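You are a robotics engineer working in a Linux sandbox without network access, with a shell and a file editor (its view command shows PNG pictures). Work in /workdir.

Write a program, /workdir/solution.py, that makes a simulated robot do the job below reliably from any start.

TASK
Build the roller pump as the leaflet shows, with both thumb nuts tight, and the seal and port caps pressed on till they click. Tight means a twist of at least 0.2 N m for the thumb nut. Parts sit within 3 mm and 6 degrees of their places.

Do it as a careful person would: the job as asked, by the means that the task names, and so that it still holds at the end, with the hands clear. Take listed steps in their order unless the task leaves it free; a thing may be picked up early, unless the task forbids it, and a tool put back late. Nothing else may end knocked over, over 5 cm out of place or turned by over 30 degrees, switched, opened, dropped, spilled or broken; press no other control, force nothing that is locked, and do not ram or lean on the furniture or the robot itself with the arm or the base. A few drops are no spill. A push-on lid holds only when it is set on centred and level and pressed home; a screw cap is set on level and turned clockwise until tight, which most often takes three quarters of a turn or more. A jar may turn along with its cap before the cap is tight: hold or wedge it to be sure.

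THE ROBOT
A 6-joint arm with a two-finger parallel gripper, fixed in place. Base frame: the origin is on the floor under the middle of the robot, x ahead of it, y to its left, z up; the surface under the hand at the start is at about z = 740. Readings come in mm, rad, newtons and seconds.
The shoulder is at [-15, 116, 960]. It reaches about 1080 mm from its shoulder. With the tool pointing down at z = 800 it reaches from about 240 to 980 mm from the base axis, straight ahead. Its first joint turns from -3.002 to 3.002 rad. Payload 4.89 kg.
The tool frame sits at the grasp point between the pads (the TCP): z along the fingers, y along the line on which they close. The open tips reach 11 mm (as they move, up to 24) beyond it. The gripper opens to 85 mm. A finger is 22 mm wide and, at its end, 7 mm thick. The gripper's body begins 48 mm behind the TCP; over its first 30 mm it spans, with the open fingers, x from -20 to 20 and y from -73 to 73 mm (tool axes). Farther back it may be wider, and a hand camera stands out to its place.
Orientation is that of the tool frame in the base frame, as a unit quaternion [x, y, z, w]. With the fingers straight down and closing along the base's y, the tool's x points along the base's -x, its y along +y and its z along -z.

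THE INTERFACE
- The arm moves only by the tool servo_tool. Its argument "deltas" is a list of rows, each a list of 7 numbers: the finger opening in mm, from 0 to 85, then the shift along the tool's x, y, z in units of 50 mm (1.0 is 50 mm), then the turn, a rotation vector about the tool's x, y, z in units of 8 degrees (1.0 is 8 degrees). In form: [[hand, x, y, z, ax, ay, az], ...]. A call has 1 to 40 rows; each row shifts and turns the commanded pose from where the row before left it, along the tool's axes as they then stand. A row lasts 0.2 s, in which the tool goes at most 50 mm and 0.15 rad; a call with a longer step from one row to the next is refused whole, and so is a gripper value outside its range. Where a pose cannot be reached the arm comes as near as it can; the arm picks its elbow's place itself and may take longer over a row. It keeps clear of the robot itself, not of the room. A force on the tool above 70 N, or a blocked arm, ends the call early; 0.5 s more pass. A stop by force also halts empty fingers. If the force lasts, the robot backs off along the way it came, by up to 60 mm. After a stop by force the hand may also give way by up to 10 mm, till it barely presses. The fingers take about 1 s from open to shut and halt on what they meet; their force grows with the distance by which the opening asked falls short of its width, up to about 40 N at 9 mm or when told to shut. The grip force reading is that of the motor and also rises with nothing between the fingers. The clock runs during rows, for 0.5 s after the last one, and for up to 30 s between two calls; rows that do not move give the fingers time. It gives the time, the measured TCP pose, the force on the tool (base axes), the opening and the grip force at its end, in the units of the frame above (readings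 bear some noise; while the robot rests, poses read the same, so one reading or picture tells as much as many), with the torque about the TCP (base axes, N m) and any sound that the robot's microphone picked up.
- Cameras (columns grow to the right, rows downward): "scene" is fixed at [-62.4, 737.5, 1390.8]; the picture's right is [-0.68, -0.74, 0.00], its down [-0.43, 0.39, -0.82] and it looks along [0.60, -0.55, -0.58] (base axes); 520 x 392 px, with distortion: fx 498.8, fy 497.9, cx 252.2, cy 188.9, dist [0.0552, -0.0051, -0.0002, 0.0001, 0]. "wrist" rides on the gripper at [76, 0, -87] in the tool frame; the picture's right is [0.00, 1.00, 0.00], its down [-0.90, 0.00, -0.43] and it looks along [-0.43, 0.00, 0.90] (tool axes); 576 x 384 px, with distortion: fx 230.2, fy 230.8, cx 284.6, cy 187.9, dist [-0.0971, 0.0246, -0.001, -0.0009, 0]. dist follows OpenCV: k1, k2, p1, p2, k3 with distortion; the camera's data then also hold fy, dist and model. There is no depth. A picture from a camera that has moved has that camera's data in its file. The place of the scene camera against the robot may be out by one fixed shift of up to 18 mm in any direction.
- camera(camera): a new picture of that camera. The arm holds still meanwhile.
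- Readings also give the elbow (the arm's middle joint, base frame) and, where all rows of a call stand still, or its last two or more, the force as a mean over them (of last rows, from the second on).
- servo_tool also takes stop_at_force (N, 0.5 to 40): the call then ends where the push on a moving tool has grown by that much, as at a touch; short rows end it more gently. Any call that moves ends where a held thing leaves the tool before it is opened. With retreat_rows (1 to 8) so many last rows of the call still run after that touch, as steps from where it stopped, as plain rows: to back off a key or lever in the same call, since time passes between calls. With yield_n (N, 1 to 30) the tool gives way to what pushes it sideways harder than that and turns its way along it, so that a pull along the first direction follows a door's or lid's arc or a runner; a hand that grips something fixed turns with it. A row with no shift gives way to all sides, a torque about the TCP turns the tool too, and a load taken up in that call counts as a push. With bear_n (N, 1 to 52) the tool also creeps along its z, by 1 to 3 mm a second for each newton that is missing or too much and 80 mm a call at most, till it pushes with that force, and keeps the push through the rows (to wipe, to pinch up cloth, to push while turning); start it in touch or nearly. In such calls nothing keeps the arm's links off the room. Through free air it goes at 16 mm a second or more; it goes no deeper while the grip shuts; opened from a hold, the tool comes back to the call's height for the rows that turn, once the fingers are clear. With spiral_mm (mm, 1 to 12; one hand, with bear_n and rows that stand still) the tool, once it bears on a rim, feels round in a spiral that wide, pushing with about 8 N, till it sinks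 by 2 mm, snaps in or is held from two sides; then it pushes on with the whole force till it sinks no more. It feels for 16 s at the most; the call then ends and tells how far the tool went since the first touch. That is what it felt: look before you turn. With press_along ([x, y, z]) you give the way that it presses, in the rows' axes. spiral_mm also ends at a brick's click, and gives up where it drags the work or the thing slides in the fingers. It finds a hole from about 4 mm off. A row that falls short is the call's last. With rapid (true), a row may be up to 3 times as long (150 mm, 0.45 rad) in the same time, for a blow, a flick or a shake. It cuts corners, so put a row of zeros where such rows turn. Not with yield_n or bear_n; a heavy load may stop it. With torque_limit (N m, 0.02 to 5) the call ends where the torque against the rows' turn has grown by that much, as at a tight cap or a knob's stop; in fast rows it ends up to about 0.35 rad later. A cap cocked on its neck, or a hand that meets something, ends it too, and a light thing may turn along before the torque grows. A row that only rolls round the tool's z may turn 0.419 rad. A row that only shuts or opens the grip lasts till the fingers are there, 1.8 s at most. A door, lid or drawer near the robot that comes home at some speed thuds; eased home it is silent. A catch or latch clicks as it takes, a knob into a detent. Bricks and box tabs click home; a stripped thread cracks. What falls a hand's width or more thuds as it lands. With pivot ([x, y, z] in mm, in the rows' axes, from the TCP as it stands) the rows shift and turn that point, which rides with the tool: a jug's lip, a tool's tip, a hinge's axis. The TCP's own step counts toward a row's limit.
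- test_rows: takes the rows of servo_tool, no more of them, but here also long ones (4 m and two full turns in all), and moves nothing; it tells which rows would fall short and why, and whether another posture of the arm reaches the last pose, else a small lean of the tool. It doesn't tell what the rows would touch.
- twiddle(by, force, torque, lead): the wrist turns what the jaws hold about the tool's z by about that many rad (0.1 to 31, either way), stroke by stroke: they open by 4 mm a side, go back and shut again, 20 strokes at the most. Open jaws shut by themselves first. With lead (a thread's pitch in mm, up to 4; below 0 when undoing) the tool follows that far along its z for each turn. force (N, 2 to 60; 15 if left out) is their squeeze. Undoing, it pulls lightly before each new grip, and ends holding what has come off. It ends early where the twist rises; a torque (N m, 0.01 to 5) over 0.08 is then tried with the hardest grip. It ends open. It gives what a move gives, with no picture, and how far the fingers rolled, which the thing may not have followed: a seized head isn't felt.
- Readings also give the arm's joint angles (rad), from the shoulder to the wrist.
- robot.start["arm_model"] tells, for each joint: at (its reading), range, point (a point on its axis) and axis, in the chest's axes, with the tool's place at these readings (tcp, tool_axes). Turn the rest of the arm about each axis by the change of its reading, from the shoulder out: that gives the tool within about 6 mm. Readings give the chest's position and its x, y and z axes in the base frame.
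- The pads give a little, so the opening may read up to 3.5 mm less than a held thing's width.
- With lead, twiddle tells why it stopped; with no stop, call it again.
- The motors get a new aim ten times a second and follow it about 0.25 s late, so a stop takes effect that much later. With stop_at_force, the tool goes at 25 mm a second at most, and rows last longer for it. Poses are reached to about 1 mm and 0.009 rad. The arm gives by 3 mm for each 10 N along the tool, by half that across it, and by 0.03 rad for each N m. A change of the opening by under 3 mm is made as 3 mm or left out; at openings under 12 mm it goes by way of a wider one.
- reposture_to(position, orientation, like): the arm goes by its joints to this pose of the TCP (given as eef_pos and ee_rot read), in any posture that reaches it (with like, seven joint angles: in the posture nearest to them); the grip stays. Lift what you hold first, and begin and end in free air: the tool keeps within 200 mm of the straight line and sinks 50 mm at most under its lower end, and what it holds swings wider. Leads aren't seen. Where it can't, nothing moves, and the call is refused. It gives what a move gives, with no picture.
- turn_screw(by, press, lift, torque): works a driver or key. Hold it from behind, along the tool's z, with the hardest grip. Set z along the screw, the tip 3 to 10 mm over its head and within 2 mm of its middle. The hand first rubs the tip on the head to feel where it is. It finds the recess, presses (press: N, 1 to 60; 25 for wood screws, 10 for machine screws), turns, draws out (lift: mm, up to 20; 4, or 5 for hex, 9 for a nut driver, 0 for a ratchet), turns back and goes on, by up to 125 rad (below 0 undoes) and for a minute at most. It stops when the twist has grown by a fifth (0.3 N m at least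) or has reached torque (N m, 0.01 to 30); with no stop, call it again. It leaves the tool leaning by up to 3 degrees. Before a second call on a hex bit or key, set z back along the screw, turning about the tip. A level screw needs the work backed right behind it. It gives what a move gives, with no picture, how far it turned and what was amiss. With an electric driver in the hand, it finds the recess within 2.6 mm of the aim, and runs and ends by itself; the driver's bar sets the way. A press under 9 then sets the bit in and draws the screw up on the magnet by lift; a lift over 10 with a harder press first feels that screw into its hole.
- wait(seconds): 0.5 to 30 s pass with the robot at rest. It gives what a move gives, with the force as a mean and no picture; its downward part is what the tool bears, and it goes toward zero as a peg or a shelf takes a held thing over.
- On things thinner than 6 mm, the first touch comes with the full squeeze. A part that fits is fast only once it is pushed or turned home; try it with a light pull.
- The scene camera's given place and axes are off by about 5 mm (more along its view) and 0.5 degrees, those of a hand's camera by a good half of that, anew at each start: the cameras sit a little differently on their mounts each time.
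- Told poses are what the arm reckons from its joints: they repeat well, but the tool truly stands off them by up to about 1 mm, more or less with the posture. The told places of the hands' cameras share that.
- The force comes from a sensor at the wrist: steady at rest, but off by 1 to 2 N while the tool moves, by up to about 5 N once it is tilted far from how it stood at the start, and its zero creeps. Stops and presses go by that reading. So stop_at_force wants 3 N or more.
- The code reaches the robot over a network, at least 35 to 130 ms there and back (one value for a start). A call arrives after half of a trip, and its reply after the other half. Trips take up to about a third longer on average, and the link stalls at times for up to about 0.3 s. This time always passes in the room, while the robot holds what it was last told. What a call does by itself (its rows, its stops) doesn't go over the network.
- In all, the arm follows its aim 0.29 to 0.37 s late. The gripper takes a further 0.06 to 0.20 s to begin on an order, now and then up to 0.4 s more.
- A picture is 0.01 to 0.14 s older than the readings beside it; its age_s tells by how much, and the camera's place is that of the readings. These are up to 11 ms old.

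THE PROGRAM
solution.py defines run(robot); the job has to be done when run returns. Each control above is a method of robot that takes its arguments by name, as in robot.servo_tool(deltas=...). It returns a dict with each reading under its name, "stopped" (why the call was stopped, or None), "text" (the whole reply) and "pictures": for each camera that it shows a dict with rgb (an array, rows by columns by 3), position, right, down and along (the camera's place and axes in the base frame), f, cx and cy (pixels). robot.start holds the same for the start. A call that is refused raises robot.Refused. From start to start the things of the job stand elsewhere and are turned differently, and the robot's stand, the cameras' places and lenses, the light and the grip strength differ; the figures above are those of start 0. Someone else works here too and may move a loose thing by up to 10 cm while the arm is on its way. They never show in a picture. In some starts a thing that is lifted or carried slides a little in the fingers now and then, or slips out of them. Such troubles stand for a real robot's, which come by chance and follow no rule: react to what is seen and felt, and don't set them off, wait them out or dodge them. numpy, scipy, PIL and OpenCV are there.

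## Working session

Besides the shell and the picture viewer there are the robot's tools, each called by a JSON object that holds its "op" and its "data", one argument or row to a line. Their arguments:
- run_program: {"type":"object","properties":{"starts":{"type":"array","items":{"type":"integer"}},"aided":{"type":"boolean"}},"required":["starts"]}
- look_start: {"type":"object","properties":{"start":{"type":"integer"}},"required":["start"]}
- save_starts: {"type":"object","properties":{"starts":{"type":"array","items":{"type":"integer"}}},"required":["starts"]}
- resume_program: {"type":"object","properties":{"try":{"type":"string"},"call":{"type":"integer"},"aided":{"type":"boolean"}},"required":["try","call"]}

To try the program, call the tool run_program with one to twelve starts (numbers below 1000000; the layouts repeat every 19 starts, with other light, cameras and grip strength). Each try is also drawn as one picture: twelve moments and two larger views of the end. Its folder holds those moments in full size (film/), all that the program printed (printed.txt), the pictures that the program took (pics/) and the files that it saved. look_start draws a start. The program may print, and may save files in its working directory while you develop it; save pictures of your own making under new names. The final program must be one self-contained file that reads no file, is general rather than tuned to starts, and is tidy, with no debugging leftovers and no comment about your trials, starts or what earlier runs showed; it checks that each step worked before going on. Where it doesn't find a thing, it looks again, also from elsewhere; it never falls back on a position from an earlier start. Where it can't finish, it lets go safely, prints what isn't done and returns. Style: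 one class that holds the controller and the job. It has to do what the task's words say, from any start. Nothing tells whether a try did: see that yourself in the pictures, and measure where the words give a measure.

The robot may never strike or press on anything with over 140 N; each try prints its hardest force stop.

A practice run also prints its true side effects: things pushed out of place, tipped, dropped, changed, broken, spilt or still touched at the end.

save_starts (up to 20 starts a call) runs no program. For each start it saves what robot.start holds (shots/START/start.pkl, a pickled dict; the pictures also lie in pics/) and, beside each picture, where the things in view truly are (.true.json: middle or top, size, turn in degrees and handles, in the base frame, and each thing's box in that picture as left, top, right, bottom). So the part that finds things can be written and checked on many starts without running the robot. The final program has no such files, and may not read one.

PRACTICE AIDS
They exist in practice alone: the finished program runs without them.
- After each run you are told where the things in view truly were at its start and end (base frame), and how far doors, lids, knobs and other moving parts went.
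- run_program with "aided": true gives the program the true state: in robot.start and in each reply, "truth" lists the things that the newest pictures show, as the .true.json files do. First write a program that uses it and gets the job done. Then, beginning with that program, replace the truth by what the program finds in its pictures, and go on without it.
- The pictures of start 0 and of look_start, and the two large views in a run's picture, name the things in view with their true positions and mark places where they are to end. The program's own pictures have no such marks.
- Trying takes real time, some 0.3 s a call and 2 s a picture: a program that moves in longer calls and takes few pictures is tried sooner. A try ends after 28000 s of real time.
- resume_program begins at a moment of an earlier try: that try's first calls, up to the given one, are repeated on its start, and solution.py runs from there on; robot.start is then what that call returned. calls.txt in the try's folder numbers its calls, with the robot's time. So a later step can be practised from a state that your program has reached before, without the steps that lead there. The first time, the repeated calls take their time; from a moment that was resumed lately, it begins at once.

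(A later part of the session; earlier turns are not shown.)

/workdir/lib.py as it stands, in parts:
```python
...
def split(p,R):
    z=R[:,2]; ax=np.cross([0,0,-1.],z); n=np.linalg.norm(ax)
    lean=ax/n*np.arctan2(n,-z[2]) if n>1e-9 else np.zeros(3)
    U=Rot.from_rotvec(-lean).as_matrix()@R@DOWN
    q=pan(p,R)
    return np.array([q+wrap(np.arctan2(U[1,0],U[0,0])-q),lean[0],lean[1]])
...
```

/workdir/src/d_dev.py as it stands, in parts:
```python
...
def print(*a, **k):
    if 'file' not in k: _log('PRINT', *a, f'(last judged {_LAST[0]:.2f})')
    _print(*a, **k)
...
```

```bash
cd /workdir && sed -n 370,720p src/c_robot.py; cat src/d_dev.py
```

```text
            for (width, choices), spare in product(grips(thing), (16, 10, 7)):
                lower = shifted(z=tip_reach(width) - tip_reach(width + spare))
                best = self.best_pose([(tool @ lower, pose) for tool, pose in choices], width + spare, least, 45)
                if best:
                    thing.pose = best[1]
                    return best[0] @ inverse(lower), width, width + spare
        return None

    def shove(self, thing):
        """Moves a thing that can't be gripped where it is with the shut finger tips, nearer the arm if it is
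        far out. A plate is hooked by its middle hole, anything else is pushed from behind."""
        others = self.all_but(thing)
        points, middle = carry(thing.pose, skin(thing.kind.solids, 6)), middle_of(thing)
        reach, hooked = (middle - self.shoulder)[:2], bool(thing.kind.tops)
        self.forget(thing)
        yaws = sorted(self.headings(thing, 24), key=lambda yaw: reach @ turned(z=yaw)[:2, 0])
        for far, yaw, lean in product((150, 110, 70), yaws, (0.55, 0.7) if hooked else (0, 0.35, 0.7)):
            way = turned(z=yaw)[:3, 0]
            behind = np.r_[middle[:2], points[:, 2].min() + 2.5] + way * (((points - middle) @ way).min() - 28)
            start = tips_at(carry(thing.pose, thing.kind.face * UP) if hooked else behind, yaw + np.pi, lean, 11, 0)
            shifts = np.linspace(0, far, 10)[:, None] * way
            if (450 < length(reach + far * way[:2]) < max(850, length(reach) - 0.7 * far) and
                    self.has_room([shifted(*shift) @ start for shift in shifts], 0, 2, others) and
                    distance(others, np.vstack([points + shift + UP for shift in shifts])).min() > -0.5):
                self.travel(shifted(z=30) @ start, 0)
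                if self.feel_along(-UP * (45 if hooked else 30), 6) == hooked:
                    self.feel_along(far * way, 25, 5)
                self.move(shifted(z=40) @ self.aim)
                self.last_seen[thing.kind.name] += far * way[:2]
                return
        raise RuntimeError(f"no room to take the {thing.kind.name}")

    def pick(self, thing, tool, width, opening):
        """Looks at the thing from close by, takes it, checks its width and lifts it."""
        grip = inverse(thing.pose) @ tool
        self.travel(tool @ shifted(z=-45), opening)
        if not self.still_there(thing, [self.photo()], 3):
            self.misses.append(middle_of(thing))
            raise RuntimeError(f"the {thing.kind.name} isn't where it was")
        tool = thing.pose @ grip
        self.move(tool @ shifted(z=-30))
        self.settle(tool @ shifted(z=-30), [0, 0, 24])
        self.feel_along(tool[:3, 2] * (tool[:3, 2] @ (tool[:3, 3] - self.tool[:3, 3])), 7, 5)
        if length(tool[:3, 3] - self.tool[:3, 3]) < 3.5:
            self.set_hand(0)
        self.forget(thing)
        if self.hand or abs(self.reading["opening"] - width) > 2.5:
            self.misses.append(middle_of(thing))
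            self.set_hand(opening)
            self.move(tool @ shifted(z=-45))
            raise RuntimeError(f"the fingers missed the {thing.kind.name}")
        self.held = Record(thing=thing, offset=squared_up(thing, self.tool), width=self.reading["opening"])
        self.rise(20)

    def check_held(self, view):
        """Takes into account how the held thing has slid, if the picture shows that it has."""
        held = self.held.thing
        seen = Record(kind=held.kind, pose=held.pose)
        slack = [3, 0.5, 3, 0.02, 0.1, 0.02] if held.kind.fold == 1 else [2, 0.3, 2, 0, 0.05, 0]
        seen.share = fit([view], seen, self.fixed, slack, self.tool @ shifted(z=18), (6, 4, 2.5, 1.5, 1.5))
        before, now = (carry(thing.pose, held.kind.edges[:, :3]) for thing in (held, seen))
        shown = visible(view, before, [held], held)
        seen.slid = np.percentile(length(project(view, now[shown]) - project(view, before[shown])), 80)
        if seen.share > LIKELY and seen.slid > 2.5:
            self.held.offset = inverse(self.tool) @ seen.pose
        return seen

    def let_go(self, spare=7):
        thing, width, self.held = self.held.thing, self.held.width, None
        self.set_hand(min(85, width + spare))
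        return thing

    def free_spots(self, shape):
        """Spots on the table, well within reach and clear of everything, the nearest first."""
        spots = self.body.pose[:3, 3] + [(x, y, 0) for x in range(-180, 100, 30) for y in range(-420, 420, 30)]
        room = distance(self.fixed + self.loose, spots, 99) > shape.solids[0, 3] + 35
        spots = spots[room & (np.abs(length((spots - self.shoulder)[:, :2]) - 650) < 150)]
        return spots[np.argsort(length(spots - self.tool[:3, 3]))]

    def set_down(self):
        """Puts the held thing on the table: upright if the grip allows, else lying crosswise."""
        shape, hold = self.held.thing.kind, inverse(self.held.offset)
        axis = hold[:3, 2] if shape.rests != ("upright",) else -UP
        roll = turned(z=-np.arctan2(axis[1], axis[0]))
        for rest, spot in product(shape.rests[:2], self.free_spots(shape)[:12]):
            yaws = np.linspace(0, TURN, 18, False) if rest == "upright" else (1.2, -1.2, 1.9, -1.9)
            poses = [shifted(*spot) @ turned(z=yaw) @ rest_pose(shape, rest) @ roll for yaw in yaws]
            if (poses[0] @ hold)[2, 2] < -0.55:
                best = self.best_pose([(pose @ hold, pose) for pose in poses], self.held.width + 9, 2.5, 45)
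                if best:
                    break
        else:
            raise RuntimeError(f"no room to put the {shape.name} down")
        self.travel(shifted(z=15) @ best[0])
        self.feel_along(-25 * UP, 4, 1.5)
        thing = self.let_go(9)
        thing.pose, thing.rest = shifted(*(thing.pose - best[1])[:2, 3]) @ best[1], rest
        self.loose.append(thing)
        self.move(self.aim @ shifted(z=-45))

    def fetch(self, shape):
        """Takes a part of the kind in an upright grip. If need be, it is first freed, shoved or stood up."""
        for _ in range(9):
            wanted = self.find(shape)
            points = carry(wanted.pose, skin(shape.solids, 6))
            near = sorted((other for other in self.loose if other is not wanted and distance([other], points).min() < 22),
                          key=lambda other: distance([other], points).min())
            riders = [other for other in near if shape.tops and distance([wanted], middle_of(other)[None] - 12 * UP)[0] < 3
                      and middle_of(other)[2] > wanted.pose[2, 3] + shape.face]
            for thing in riders[:1] or [wanted, *near]:
                grip = self.plan_grip(thing)
                if grip:
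                    self.pick(thing, *grip)
                    if thing is wanted and self.held.offset[2, 2] < -0.995:
                        return
                    self.set_down()
                    break
            else:
                self.shove(riders[0] if riders else wanted)
        raise RuntimeError(f"no good grip on the {shape.name}")

    # ------------------------------------------------------------ putting in

    def push(self, lowest, most):
        """Presses down in small steps, keeping the side load off, till the tips are this low, the force
        is this high or something clicks. Gives how low the tips got and leaves the tool unloaded."""
        start, hold, zero = self.aim, self.tool[:2, 3], np.array(self.reading["force"]) * [1, 1, 0]
        pan = posture(self.shoulder, start).pan
        side, depth, load = np.zeros(2), 0.0, 0.0
        while load < most and self.tip_height() > lowest and not self.clicked and depth < 60:
            depth += np.clip(0.35 * (most - load), 1, 3)
            goal = shifted(*(side - 0.05 * load * np.array([np.cos(pan), np.sin(pan)])), -depth) @ start
            wiggle = [shifted(*xy) @ goal for xy in ((1, 0), (0, 1), (-1, 0), (0, -1))] if load > 0.55 * most else []
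            if not self.follow(wiggle + [goal] * 2):
                self.aim = self.tool.copy()
                return self.tip_height()
            force = self.reading["force"] - zero
            side += 0.5 * (hold - self.tool[:2, 3]) + 0.06 * force[:2]
            load = force[2]
        reached = self.tip_height()
        self.follow(self.route([self.aim, shifted(z=self.tool[2, 3] + 0.5 - start[2, 3]) @ start], 8))
        return reached

    def bear(self, **options):
        """Lets the tool bear down by itself, then takes the load off."""
        self.follow([self.aim] * 6, **options)
        self.aim = shifted(z=-0.4 * max(0, self.reading["force"][2])) @ self.tool
        self.follow([self.tool] * 2)

    def feel_top(self, x, y, height, opening):
        """Feels with the finger tips how high the pump is at this place of the body."""
        at = carry(self.body.pose, [x, y, height + 3])
        choices = [(tips_at(at, yaw, 0, 0, opening), None) for yaw in self.headings(self.body, 24)]
        best = self.best_pose(choices, opening, 0.5, things=self.fixed)
        if best is None:
            raise RuntimeError("no room to feel the pump")
        self.travel(shifted(z=14) @ best[0], opening)
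        self.settle(shifted(z=14) @ best[0], [0, 0, 24])
        self.feel_along(-25 * UP, 4, 2)
        return self.tip_height()

    def rotor(self):
        return next(thing for thing in self.fixed if thing.kind is ROTOR)

    def place_of(self, job):
        """The pose that the part has when it is home."""
        if job.kind is not ROLLER:
            return self.body.pose @ shifted(*job.at, job.foot)
        angle = yaw_of(inverse(self.body.pose) @ self.rotor().pose) + job.at * TURN / 5
        return self.body.pose @ turned(z=angle) @ shifted(14.7 + 0.3 * np.cos(angle), 0, job.foot)

    def insert(self, job):
        """Carries the held part over its place and lowers it in, feeling for the way if it must."""
        def tool_at(height, place):
            return shifted(z=height - job.foot) @ place @ inverse(self.held.offset)

        def to_go():
            return self.held.thing.pose[2, 3] - self.table - job.release

        places = [self.place_of(job) @ turned(z=yaw) for yaw in np.linspace(0, TURN, job.kind.fold or 36, False)]
        best = self.best_pose([(tool_at(job.release, place), place) for place in places],
                              self.held.width + 7, 0.3, things=self.fixed)
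        if best is None:
            raise RuntimeError(f"no room to put the {job.kind.name} in with this grip")
        self.travel(tool_at(job.entry + 14, best[1]))
        view = self.photo()
        self.check_held(view)
        seen = Record(kind=BODY, pose=self.body.pose)
        fit([view], seen, self.fixed[1:] + [self.held.thing], [0.5, 0.5, 0, 0, 0, 0], reaches=(2.5, 1.5))
        place = seen.pose @ inverse(self.body.pose) @ best[1]
        self.move(tool_at(job.entry + 4, place))
        self.settle(tool_at(job.entry + 4, place), self.held.offset[:3, 3])
        self.clicked = False
        stuck = 0
        while to_go() > job.leeway:
            before = to_go()
            if stuck == 0:
                self.feel_along(-UP * (before + (0 if job.kind in (ROLLER, BUSHING) else 3)), 6)
            elif stuck == 1:
                self.bear(bear_n=10)
            elif stuck < 4:
                self.bear(bear_n=20 if job.kind in (DOWEL, BUSHING) else 11, spiral_mm=4)
            else:
                raise RuntimeError(f"the {job.kind.name} won't go in")
            stuck = 0 if stuck and to_go() < before - 1.5 else stuck + 1

    def tighten(self):
        """Runs the held nut down its stud; tells whether it got tight."""
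        self.held = None
        for _ in range(5):
            self.read(self.robot.twiddle(by=31, lead=THREAD_PITCH, torque=NUT_TORQUE))
            self.aim, self.hand = self.tool.copy(), self.reading["opening"]
            if "torque asked" in (self.reading["stopped"] or ""):
                return True
        return False

    def look_into_ring(self, side):
        """A picture of the rotor from the side of this pose, to which the rotor's turn is fitted."""
        rotor, offset = self.rotor(), side[:3, 3] - self.body.pose[:3, 3]
        yaw = np.arctan2(-offset[1], -offset[0])
        views = self.look_at(carry(rotor.pose, 40 * UP), 185, wrapped(yaw + np.array([0, 0.6, -0.6, 1.2, -1.2])))
        fit(views, rotor, [thing for thing in self.fixed if thing is not rotor], [0.3, 0.3, 0, 0, 0, 0.1])
        return views

    def pocket_is_full(self, job):
        """Whether a roller's grey top shows in the pocket, where else the brass wear plate does."""
        views = self.look_into_ring(self.place_of(job))
        top = np.vstack([arc(radius, ROLLER.height + 0.2)[:, :3] for radius in (1.5, 3, 4)])
        return has_colour(views, Record(kind=ROLLER, pose=self.place_of(job)), self.fixed, self.table_colour, top)

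    def true_rotor(self):
        """Turns the rotor by its shaft till its pockets stand as the leaflet shows them."""
        for _ in range(3):
            self.look_into_ring(self.tool @ shifted(x=CAMERA_AT[0]))
            askew = yaw_of(inverse(self.body.pose) @ self.rotor().pose)
            if abs(askew) < 0.06:
                return
            shaft = carry(self.body.pose, [0, 0, 100])
            tool, _ = self.best_pose([(tips_at(shaft, yaw, 0, 0, 12), None) for yaw in self.headings(self.body, 12)], 26, 0)
            self.travel(shifted(z=20) @ tool, 26)
            self.move(tool)
            self.settle(tool, [0, 0, 24])
            self.set_hand(0)
            self.move(self.aim @ turned(z=askew))
            self.set_hand(26)
            self.rise(20)
            for thing in self.fixed:
                if thing.kind in (ROTOR, ROLLER):
                    thing.pose = self.body.pose @ turned(z=-askew) @ inverse(self.body.pose) @ thing.pose

    def press_home(self, job, proud):
        """Feels how far the part stands too high, and presses it down if it does or has yet to click."""
        x, y, height, opening = job.probe
        proud = self.feel_top(x, y, height + proud, opening) - height
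        for _ in range(3):
            if job.force and proud > -2 and not self.clicked and (proud > 1 or job.clicks):
                proud = self.push(height - 2 if job.clicks else height + 0.3, job.force) - height
        self.rise(15)
        return proud

    def seat(self, job):
        """Lets go of the part, drives it home and checks that it is. If not, it counts as loose again."""
        home, fast = self.place_of(job), True
        if job.kind is DOWEL:
            self.push(self.tip_height() - 7, 18)
        thing, proud = self.held.thing, max(0, self.held.thing.pose[2, 3] - home[2, 3])
        if job.kind is NUT:
            fast, proud = self.tighten(), 0
        else:
            self.let_go()
        self.rise(12)
        thing.pose = shifted(z=proud) @ home
        self.fixed.append(thing)
        try:
            if job.kind is ROLLER:
                thing.pose = home
                proud = 0 if self.pocket_is_full(job) else -np.inf
            else:
                proud = self.press_home(job, proud)
                thing.pose = shifted(z=max(0, proud)) @ home
        finally:
            self.fixed.pop()
            self.last_seen[job.kind.name] = home[:2, 3]
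        if abs(proud) < 2 and fast and (self.clicked or not job.clicks):
            self.fixed.append(thing)
            return
        if proud > -2:
            thing.share = 1.0
            self.loose.append(thing)
        raise RuntimeError(f"the {job.kind.name} isn't home")

    # ------------------------------------------------------------ the whole job

    def recover(self):
        """After a mishap: gets the hand up and empty."""
        self.aim = self.tool.copy()
        self.rise(max(5, self.table + 150 - self.tool[2, 3]))
        if self.held:
            self.set_down()

    def persist(self, action, *arguments):
        """Tries the action till it works."""
        for failures in range(ATTEMPTS):
            try:
                if failures:
                    self.recover()
                return action(*arguments)
            except (RuntimeError, self.robot.Refused) as trouble:
                print(f"{trouble}; trying again")
        raise LookupError("too many attempts failed")

    def put_in(self, job):
        self.fetch(job.kind)
        self.insert(job)
        self.seat(job)

    def do(self, job):
        if job.kind is COVER or job.kind is ROLLER and job.at == 0:
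            self.persist(self.true_rotor)
        self.persist(self.put_in, job)

    def withdraw(self):
        """Leaves the hand empty and well above the work."""
        for _ in range(3):
            try:
                self.recover()
                return self.rise(80)
            except (RuntimeError, self.robot.Refused) as trouble:
                print(trouble)

    def build(self):
        to_do = list(LEAFLET_STEPS)
        try:
            self.persist(self.get_bearings)
            self.persist(self.take_stock)
            while to_do:
                self.do(to_do[0])
                to_do.pop(0)
            print("The pump is built.")
        except LookupError as trouble:
            print(f"Stopped: {trouble}. Not put in: {', '.join(job.kind.name for job in to_do)}.")
        self.withdraw()


def run(robot):
    PumpBuilder(robot).build()


# ======================= DEV HOOKS (not in the final program) =======================
import pickle as _pk, base64 as _b64, traceback as _tb, time as _time, sys as _sys
np.set_printoptions(precision=2, suppress=True, linewidth=220)
_KN = {k.name: k for k in (*PARTS, BODY, TRAY, STAND, LEAFLET)}
_KNOWN = ['time','eef_pos','ee_rot','force','moment','opening','gripper_force','joint angles','elbow',"joints allow a turn about the tool's z of",'chest position','chest axes','stopped','mean force']
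_LOG = open('dev.log', 'w')
def _log(*a):
    print(f"[{_R.n} {_R.t:.0f}s]", *a, file=_LOG, flush=True)
class _Robot:
    def __init__(s, r, n): s._r = r; s.n = n; s.t = 0; s.start = r.start; s.truth = None; s.Refused = r.Refused
    def __getattr__(s, k):
        f = getattr(s._r, k)
        def g(**kw):
            s.n += 1; r = f(**kw); s.t = r.get('time', s.t)
            if k == 'camera': s.truth = r.get('truth')
            else:
                x = [l for l in r['text'].split('\n') if l.split(':')[0] not in _KNOWN and 'changed by as much' not in l]
                if 'bear_n' in kw or k != 'servo_tool': x.append(r['eef_pos'])
                if r['stopped'] and 'stop_at_force' not in kw and not x: x = [r['stopped']]
                if x: _log('   reply', k, [q for q in kw if q != 'deltas'], x, 'w', r['opening'], 'F', r['force'])
            return r
        return g
def _wrap(name, after):
    f = getattr(PumpBuilder, name)
    def g(self, *a, **k):
        r = f(self, *a, **k); m = after(self, r, *a, **k)
        if m: _log(name, m)
        return r
    setattr(PumpBuilder, name, g)
def _p(t): return f"{t.kind.name}{'' if getattr(t,'rest','upright')=='upright' else ' '+t.rest} {middle_of(t).round(0)} {getattr(t,'share',0):.2f}"
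_VIEWS = []
def _ph(s, v):
    _VIEWS.append(_R.n)
    _pk.dump(dict(told=v.told, pose=v.pose, rgb=v.image.round().clip(0,255).astype(np.uint8), tool=s.tool, opening=s.reading['opening'], truth=_R.truth,
                  held=s.held and (s.held.thing.kind.name, s.held.offset), things=[(t.kind.name, t.pose) for t in s.fixed + s.loose]), open(f'v{_R.n:04d}.pkl', 'wb'))
_wrap('photo', _ph)
_wrap('calibrate', lambda s, r, v: f"body {s.body.pose[:3,3]} {np.degrees(yaw_of(s.body.pose)):.2f} mount {s.mount[:3,3]} {rotation_of(s.mount)*1000} colour {s.table_colour}")
_wrap('get_bearings', lambda s, r: ' | '.join(_p(t) for t in s.fixed))
_wrap('survey', lambda s, r, spots, least: f"{len(spots)} spots, {len(s.loose)} loose: " + ' | '.join(_p(t) for t in s.loose if t.share < 0.6 or t.rest != 'upright'))
_wrap('plan_grip', lambda s, r, t: _p(t) + (' NONE' if r is None else f" lean {np.degrees(np.arccos(min(1,-r[0][2,2]))):.0f} roll {posture(s.shoulder,r[0]).roll:.2f} span {posture(s.shoulder,r[0]).span:.0f} w {r[1]} +{r[2]-r[1]} tool in thing {(inverse(t.pose)@r[0])[:3,3].round(1)}"))
_wrap('pick', lambda s, r, t, *a: f"share {_LAST[0]:.2f} w {s.held.width} offset {s.held.offset[:3,3].round(1)}")
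def _ch(s, r, v):
    tr = [t for t in _R.truth or [] if r.kind.name.split()[-1] in t['name'] and length(np.array(t['centre']) - r.pose[:3,3]) < 60]
    tr = min(tr, key=lambda t: length(np.array(t['centre']) - carry(r.pose, [0,0,r.kind.height/2])), default=None)
    return (f"d {((r.pose-s.held.thing.pose)[:3,3]@s.tool[:3,:3]).round(1)} rot {np.degrees(rotation_of(inverse(s.tool)@r.pose@inverse(s.held.thing.pose)@s.tool)).round(1)} share {r.share:.2f} slid {r.slid:.1f}{' ADOPTED' if r.slid>2.5 and r.share>LIKELY else ''}"
            + (f" truth d {((tr['centre']-carry(s.held.thing.pose,[0,0,r.kind.height/2]))@s.tool[:3,:3]).round(1)} tilt {tr.get('tilt',0)}" if tr else ''))
_wrap('check_held', _ch)
_wrap('insert', lambda s, r, j: f"foot {s.held.thing.pose[2,3]-s.table:.1f} (release {j.release}) off {(s.held.thing.pose-s.place_of(j))[:2,3].round(1)} F {s.reading['force']}")
_wrap('feel_top', lambda s, r, *a: f"{r:.1f} for {a[2]:.1f}")
_wrap('push', lambda s, r, *a: f"click {s.clicked} at {r:.1f} for {a[0]:.1f} peak {_PEAK[0]:.0f} side {_PEAK[1]:.0f}")
_wrap('look_into_ring', lambda s, r, side: f"{len(r)} rotor {np.degrees(yaw_of(inverse(s.body.pose)@s.rotor().pose)):.1f}")
_wrap('pocket_is_full', lambda s, r, j: f"{r}")
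_wrap('set_down', lambda s, r: _p(s.loose[-1]))
_wrap('look_closer', lambda s, r, t: _p(t))
_wrap('shove', lambda s, r, t: _p(t))
_PEAK, _LAST = [0, 0], [0]
_read, _judge, _do = PumpBuilder.read, judge, PumpBuilder.do
def _rd(s, r):
    if r['force'][2] > _PEAK[0]: _PEAK[:] = r['force'][2], length(r['force'][:2])
    if s.held and r['opening'] < s.held.width - 4: _log('LOST', s.held.thing.kind.name, 'at', r['eef_pos'], 'from', s.tool[:3, 3].round(0), 'body', s.body.pose[:2, 3].round(0))
    return _read(s, r)
PumpBuilder.read = _rd
def judge(*a, **k):
    _LAST[0] = _judge(*a, **k); return _LAST[0]
_print = print
def print(*a, **k):
    if 'file' not in k: _log('PRINT', *a, f'(last judged {_LAST[0]:.2f})')
    _print(*a, **k)
def _pack(t): return {k: (v.name if k == 'kind' else v) for k, v in vars(t).items()}
def _dodo(s, job):
    i = [j is job for j in LEAFLET_STEPS].index(True); _PEAK[:] = 0, 0
    _log(f'==== step {i} {job.kind.name}')
    _pk.dump(dict(n=_R.n, i=i, aim=s.aim, hand=s.hand, mount=s.mount, table=s.table, table_colour=s.table_colour, shoulder=s.shoulder, last_seen=s.last_seen, reading={k: v for k, v in s.reading.items() if k not in ('pictures', 'truth')},
                  fixed=[_pack(t) for t in s.fixed], loose=[_pack(t) for t in s.loose]), open(f'state{i}.pkl', 'wb'))
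    if i in _STOP: raise SystemExit
    return _do(s, job)
PumpBuilder.do = _dodo
_run = run
def run(robot):
    global _R
    st = _pk.loads(_b64.b64decode(_STATE)) if _STATE else None
    _R = _Robot(robot, st['n'] if st else 0)
    try:
        if not st: return _run(_R)
        _R.start = dict(st['reading'], arm_model={'point': [[60, 0, 0]]})
        s = PumpBuilder(_R)
        for k in ('aim', 'hand', 'mount', 'table', 'table_colour', 'shoulder', 'last_seen'): setattr(s, k, st[k])
        s.fixed, s.loose = ([Record(**dict(t, kind=_KN[t['kind']])) for t in st[k]] for k in ('fixed', 'loose'))
        s.body = s.fixed[0]
        if '_special' in globals(): return _special(s)
        for job in LEAFLET_STEPS[st['i']:]: s.do(job)
        s.withdraw()
    except SystemExit: pass
    except BaseException:
        _log(_tb.format_exc()); _print(_tb.format_exc()[-900:])
    finally: _log('END')
```

```bash
cd /workdir; cat build.py; cat dev.py; cat ed.py; cat lg.sh; cat t14.py; ls runs | tail -30; nproc; free -g
```

```text
import sys,base64,pickle
src=''.join(open(f'/workdir/src/{n}.py').read() for n in ('a_geometry','b_vision','c_robot'))
a=dict(x.split('=') if '=' in x else (x,1) for x in sys.argv[1:])
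if a:
    st=''
    if 'state' in a:
        run,i=a['state'].split(':'); raw=open(f'/workdir/runs/{run}/state{i}.pkl','rb').read(); st=base64.b64encode(raw).decode(); print('resume',run,'call',pickle.loads(raw)['n'])
    src+=open('/workdir/src/d_dev.py').read()+f"\n_STATE={st!r}\n_STOP=[{a.get('stop','')}]\n"
    if 'special' in a: src+=open(a['special']).read()
open('/workdir/solution.py','w').write(src); compile(src,'s','exec')
import pickle,glob,time,sys
exec(open('/workdir/src/a_geometry.py').read()+open('/workdir/src/b_vision.py').read())
np.set_printoptions(precision=2,suppress=True,linewidth=200)
def toolpose(l):
    T=shifted(*l['eef_pos']); T[:3,:3]=Rotation.from_quat(l['ee_rot']).as_matrix(); return T
def load(s):
    L=pickle.load(open(sorted(glob.glob(f'/workdir/runs/00[789]_start{s}/log.pkl'))[0],'rb'))
    V={'high':[],'low':[],'cal':[]}
    for l in L: V[l['tag']].append(make_view(l['cam'],toolpose(l),l['opening'],np.eye(4)))
    return V
TRUTH=pickle.load(open('/workdir/truth.pkl','rb'))
def draw(v,thing,others=(),k=3,pad=12):
    P,_=outline(thing,v.pose[:3,3]); uv=project(v,P); ok=visible(v,P,[thing,*others],thing)
    lo=np.clip(uv.min(0)-pad,0,[570,378]).astype(int); hi=np.clip(uv.max(0)+pad,lo+4,[576,384]).astype(int)
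    im=cv2.resize(v.image[lo[1]:hi[1],lo[0]:hi[0]],None,fx=k,fy=k,interpolation=cv2.INTER_CUBIC).clip(0,255).astype(np.uint8)
    for p in ((uv-lo+.5)*k-.5)[ok]: cv2.circle(im,(int(p[0]*16),int(p[1]*16)),12,(255,0,255),-1,cv2.LINE_AA,4)
    return im
def sheet(ims,path='/workdir/v/a.png',W=1600):
    x=y=h=0; out=np.zeros((5000,W,3),np.uint8)
    for im in ims:
        im=im[:,:W]
        if x+im.shape[1]>W: x=0;y+=h+3;h=0
        out[y:y+im.shape[0],x:x+im.shape[1]]=im; x+=im.shape[1]+3; h=max(h,im.shape[0])
    cv2.imwrite(path,out[:y+h,:,::-1])
KN={k.name:k for k in (*PARTS,BODY,TRAY,STAND,LEAFLET)}
_C=pickle.load(open(sorted(glob.glob('/workdir/runs/007_start0/log.pkl'))[0],'rb'))[0]['cam']
def loadv(run,n):
    d=pickle.load(open(f'/workdir/runs/{run}/v{n:04d}.pkl','rb'))
    v=make_view(dict(_C,rgb=d['rgb']),d['tool'],d['opening'],np.eye(4)); v.image=d['rgb'].astype(np.float32); g=v.image.mean(2,keepdims=True); v.vivid=g+VIVID*(v.image-g); v.told=d['told']; v.pose=d['pose']
    v.things=[Record(kind=KN[k],pose=p,rest='upright') for k,p in d['things']]; v.truth=d['truth']; v.tool=d['tool']; v.opening=d['opening']
    v.held=d['held'] and Record(kind=KN[d['held'][0]],pose=d['tool']@d['held'][1],offset=d['held'][1]); return v
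def vlist(run): return sorted(int(f[-8:-4]) for f in glob.glob(f'/workdir/runs/{run}/v*.pkl'))
def sub(p, *pairs):
    s=open('/workdir/src/'+p+'.py').read()
    for a,b in pairs:
        assert s.count(a)==1,(s.count(a),a)
        s=s.replace(a,b)
    open('/workdir/src/'+p+'.py','w').write(s)
def swap(p, name, new):
    """replace the def of that name (method or function) by new text"""
    import re
    s=open('/workdir/src/'+p+'.py').read()
    m=re.search(r'^( *)def '+name+r'\(.*?\n(?=\n*(?:\1(?:def|#|@) ?|def |class |# -|[A-Z_]+ ?[=,]|\Z))',s,re.S|re.M)
    s=s[:m.start()]+new.strip('\n')+'\n'+s[m.end():]
    open('/workdir/src/'+p+'.py','w').write(s)
#!/bin/bash
# lg.sh RUN [from-step [to-step]]
awk -v a="${2:--1}" -v b="${3:-99}" 'BEGIN{s=-1} /==== step/{s=$5} /^(Traceback|  |$|During)/{next} {if(s>=a&&s<=b)print}' runs/$1/dev.log | grep -v "==== step" | sed 's/  */ /g' | cut -c1-260
from dev import *
def case(run,n0,K,count=6):
    ns=[k for k in vlist(run) if k>n0][:count]; V=[loadv(run,n) for n in ns]
    st=pickle.load(open(f'runs/{run}/state0.pkl','rb')); known=V[-1].things
    c=np.mean([v.pose[:2,3] for v in V],0)+[65,0]
    t0=time.time(); F=detect_askew(V,K,known,(c-[185,240],c+[205,260]),st['table'],st['table_colour'])
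    print(run,'%.0fs'%(time.time()-t0),[(middle_of(t).round(0),round(np.degrees(np.arccos(t.pose[2,2]))),round(t.share,2)) for t in F[:4]])
    return [draw(v,F[0],known,k=2) for v in best_views(V,F[0],known,3)] if F else []
sheet(case('023_start24',175,WEAR_PLATE)+case('023_start27',183,WEAR_PLATE)+case('023_start37',229,ROTOR)+case('022_start2',116,DOWEL))
014_start0
015_start0
016_start0
017_start0
018_start0
019_start0
020_start0
020_start1
020_start13
021_start0
021_start1
021_start13
022_start0
022_start12
022_start13
022_start2
022_start6
022_start7
023_start2
023_start22
023_start23
023_start24
023_start27
023_start28
023_start29
023_start30
023_start33
023_start34
023_start35
023_start37
2
               total        used        free      shared  buff/cache   available
Mem:               3           0           3           0           0           3
Swap:              0           0           0
```

View /workdir/start0/pics/000_scene.png

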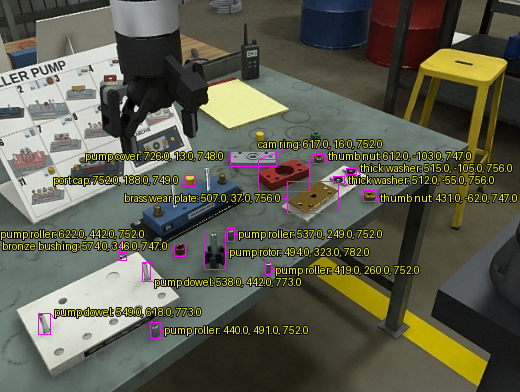

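```bash
cd /workdir && grep -h -B1 -A1 "LOST" runs/02[23]_*/dev.log | cut -c1-260; echo; grep "check_held" runs/02[23]_*/dev.log | python3 -c "
import sys,re
import numpy as np
for l in sys.stdin:
    m=re.search(r'truth d \[(.*?)\] tilt (\S+)',l)
    if m:
        d=np.array(m[1].split(),float)
        if np.abs(d[:2]).max()>2.0 or abs(d[2])>3 or float(m[2])>2 or 'ADOPTED' in l: print(re.sub(' +',' ',l.strip())[5:200])
"; grep -c check_held runs/023_start2/dev.log
```

```text
[175 318s]    reply servo_tool [] ['stopped in row 18: the held thing left the tool; the commanded pose is now the measured one'] w 36.4 F [-0.3, -0.3, 1.3]
[175 318s] LOST wear plate at [710.3, 199.8, 867.8] from [531. -18. 793.] body [710. 200.]
[175 318s] PRINT the wear plate slipped out of the fingers; trying again (last judged 0.96)
--
[183 330s]    reply servo_tool [] ['stopped in row 16: the held thing left the tool; the commanded pose is now the measured one'] w 14.7 F [-0.1, 0.3, -0.4]
[183 330s] LOST wear plate at [690.3, 121.6, 868.4] from [ 537. -100.  793.] body [710. 149.]
[183 330s] PRINT the wear plate slipped out of the fingers; trying again (last judged 0.89)
--
[172 306s]    reply servo_tool [] ['stopped in row 6: the held thing left the tool; the commanded pose is now the measured one'] w 0.0 F [-0.3, 0.0, 0.4]
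[172 306s] LOST bushing at [427.2, 495.2, 868.5] from [425. 498. 789.] body [660. 200.]
[172 306s] PRINT the bushing slipped out of the fingers; trying again (last judged 0.87)
--
[357 672s]    reply servo_tool [] ['heard: thud', 'stopped in row 26: the held thing left the tool; the commanded pose is now the measured one'] w 0.0 F [-0.3, 0.5, 0.4]
[357 672s] LOST roller at [677.0, 320.2, 891.1] from [692. 600. 796.] body [660. 200.]
[357 672s] PRINT the roller slipped out of the fingers; trying again (last judged 0.87)
--
[229 433s]    reply servo_tool ['bear_n', 'spiral_mm'] ['the tool went since the first touch: [-1.0, 4.6, 2.4]', 'stopped in row 6: the held thing left the tool; the commanded pose is now the measured one', [809.1, 204.6, 873.6]] w 0.0 F [-0.8, -1.9, 3.4]
[229 433s] LOST rotor at [809.1, 204.6, 873.6] from [810. 200. 871.] body [810. 200.]
[229 433s] PRINT the rotor slipped out of the fingers; trying again (last judged 0.73)

022_start0/dev.log:[568 1043s] check_held d [ 0.2 0.1 -1.6] rot [ 0. -3.4 -0. ] share 0.51 slid 1.6 truth d [ 1.4 -0.1 -3.1] tilt 16
022_start7/dev.log:[223 390s] check_held d [-0.9 0. -1.1] rot [ 0.5 -0.6 -0.2] share 0.86 slid 2.8 ADOPTED truth d [-0.9 0.1 -0.4] tilt 0
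023_start22/dev.log:[354 682s] check_held d [0.2 0. 0.1] rot [-0. -0.3 0. ] share 0.55 slid 0.7 truth d [ 0.2 -0.2 -0.3] tilt 179
023_start37/dev.log:[220 414s] check_held d [-1.1 -0.1 -1.5] rot [-0. -0.2 -0. ] share 0.36 slid 2.5 truth d [-0.7 -0.6 18.9] tilt 0
19
```

```bash
cd /workdir && ./lg.sh 023_start37 5 5 | head -40; cat t3.py
```

```text
[211 399s] plan_grip rotor [694. 198. 767.] 0.85 lean 0 roll 0.10 span 561 w 12 +16 tool in thing [ 0. -0. 86.4]
[218 410s] pick share 0.73 w 11.5 offset [-0. 0. 86.2]
[220 414s] check_held d [-1.1 -0.1 -1.5] rot [-0. -0.2 -0. ] share 0.36 slid 2.5 truth d [-0.7 -0.6 18.9] tilt 0
[227 425s] reply servo_tool ['bear_n'] [[810.3, 199.8, 871.3]] w 11.5 F [-1.6, -0.4, 8.6]
[229 433s] reply servo_tool ['bear_n', 'spiral_mm'] ['the tool went since the first touch: [-1.0, 4.6, 2.4]', 'stopped in row 6: the held thing left the tool; the commanded pose is now the measured one', [809.1, 204.6, 873.6]] w 0.0 F [-0.8, -1.9, 3.4]
[229 433s] LOST rotor at [809.1, 204.6, 873.6] from [810. 200. 871.] body [810. 200.]
[229 433s] PRINT the rotor slipped out of the fingers; trying again (last judged 0.73)
[246 461s] look_closer rotor lying [670. 365. 758.] 0.11
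[250 471s] look_closer rotor [987. 84. 767.] 0.20
[250 471s] survey 6 spots, 13 loose: roller lying [739. 327. 745.] 0.72
[290 526s] survey 21 spots, 13 loose: roller lying [739. 326. 745.] 0.72
[334 602s] look_closer rotor lying [566. 61. 758.] 0.10
[334 602s] look_closer rotor lying [1053. 333. 758.] 0.29
[338 610s] look_closer rotor lying [ 667. -108. 772.] 0.17
[338 610s] survey 21 spots, 14 loose: roller lying [739. 326. 745.] 0.72 | rotor lying [1053. 333. 758.] 0.29
[338 610s] plan_grip rotor lying [1053. 333. 758.] 0.29 NONE
[338 610s] PRINT no room to take the rotor; trying again (last judged 0.17)
[345 622s] survey 6 spots, 13 loose: roller lying [739. 326. 745.] 0.72
[385 677s] survey 21 spots, 13 loose: roller lying [739. 326. 745.] 0.72
[429 752s] look_closer rotor lying [565. 69. 758.] 0.10
[429 752s] survey 21 spots, 13 loose: roller lying [739. 326. 745.] 0.72
[491 838s] survey 45 spots, 13 loose: roller lying [738. 326. 745.] 0.72
[491 838s] PRINT Stopped: the rotor is nowhere to be seen. Not put in: rotor, roller, roller, roller, roller, roller, cover, washer, washer, thumb nut, thumb nut, seal, port cap, port cap. (last judged 0.17)
[493 848s] END
from dev import *
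NAME={'dowel':'pump dowel','bushing':'bronze bushing','wear plate':'brass wear plate','cam ring':'cam ring','rotor':'pump rotor','roller':'pump roller','cover':'pump cover','washer':'thick washer','thumb nut':'thumb nut','port cap':'port cap','seal':'shaft seal'}
for s in map(int,sys.argv[1:]):
    V=load(s); t0=time.time()
    _,kn,mount,ref=pickle.load(open(f'/tmp/det{s}.pkl','rb'))
    for v in V['high']+V['low']: v.pose=v.told@mount
    known=[Record(kind=k,pose=p) for k,p in zip((BODY,TRAY,STAND,LEAFLET),kn)]
    b=kn[0][:2,3]; out=[]
    for K in PARTS:
        F=detect(V['low'],K,K.count,known,(b-[270,700],b+[330,560]),kn[0][2,3],ref); known+=F
        for th in F:
            m=carry(th.pose,[0,0,K.height/2]); T=[t for t in TRUTH[s] if t['name']==NAME[K.name] and length(m-t['centre'])<4.5]
            nT=sum(t['name']==NAME[K.name] for t in TRUTH[s])
            if th.share<0.68 or th.rest!='upright' or (not T and nT==K.count): out.append(f"{K.name} {th.rest} {th.share:.2f} {'ok' if T else '??'} {m.round(0)}")
        if len(F)<K.count: out.append(f'MISSING {K.name} {K.count-len(F)}')
    print(s,f'{time.time()-t0:.0f}s',' | '.join(out),flush=True)
    pickle.dump([(k.kind.name,k.pose,getattr(k,'rest','upright')) for k in known],open(f'/tmp/map{s}.pkl','wb'))
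```

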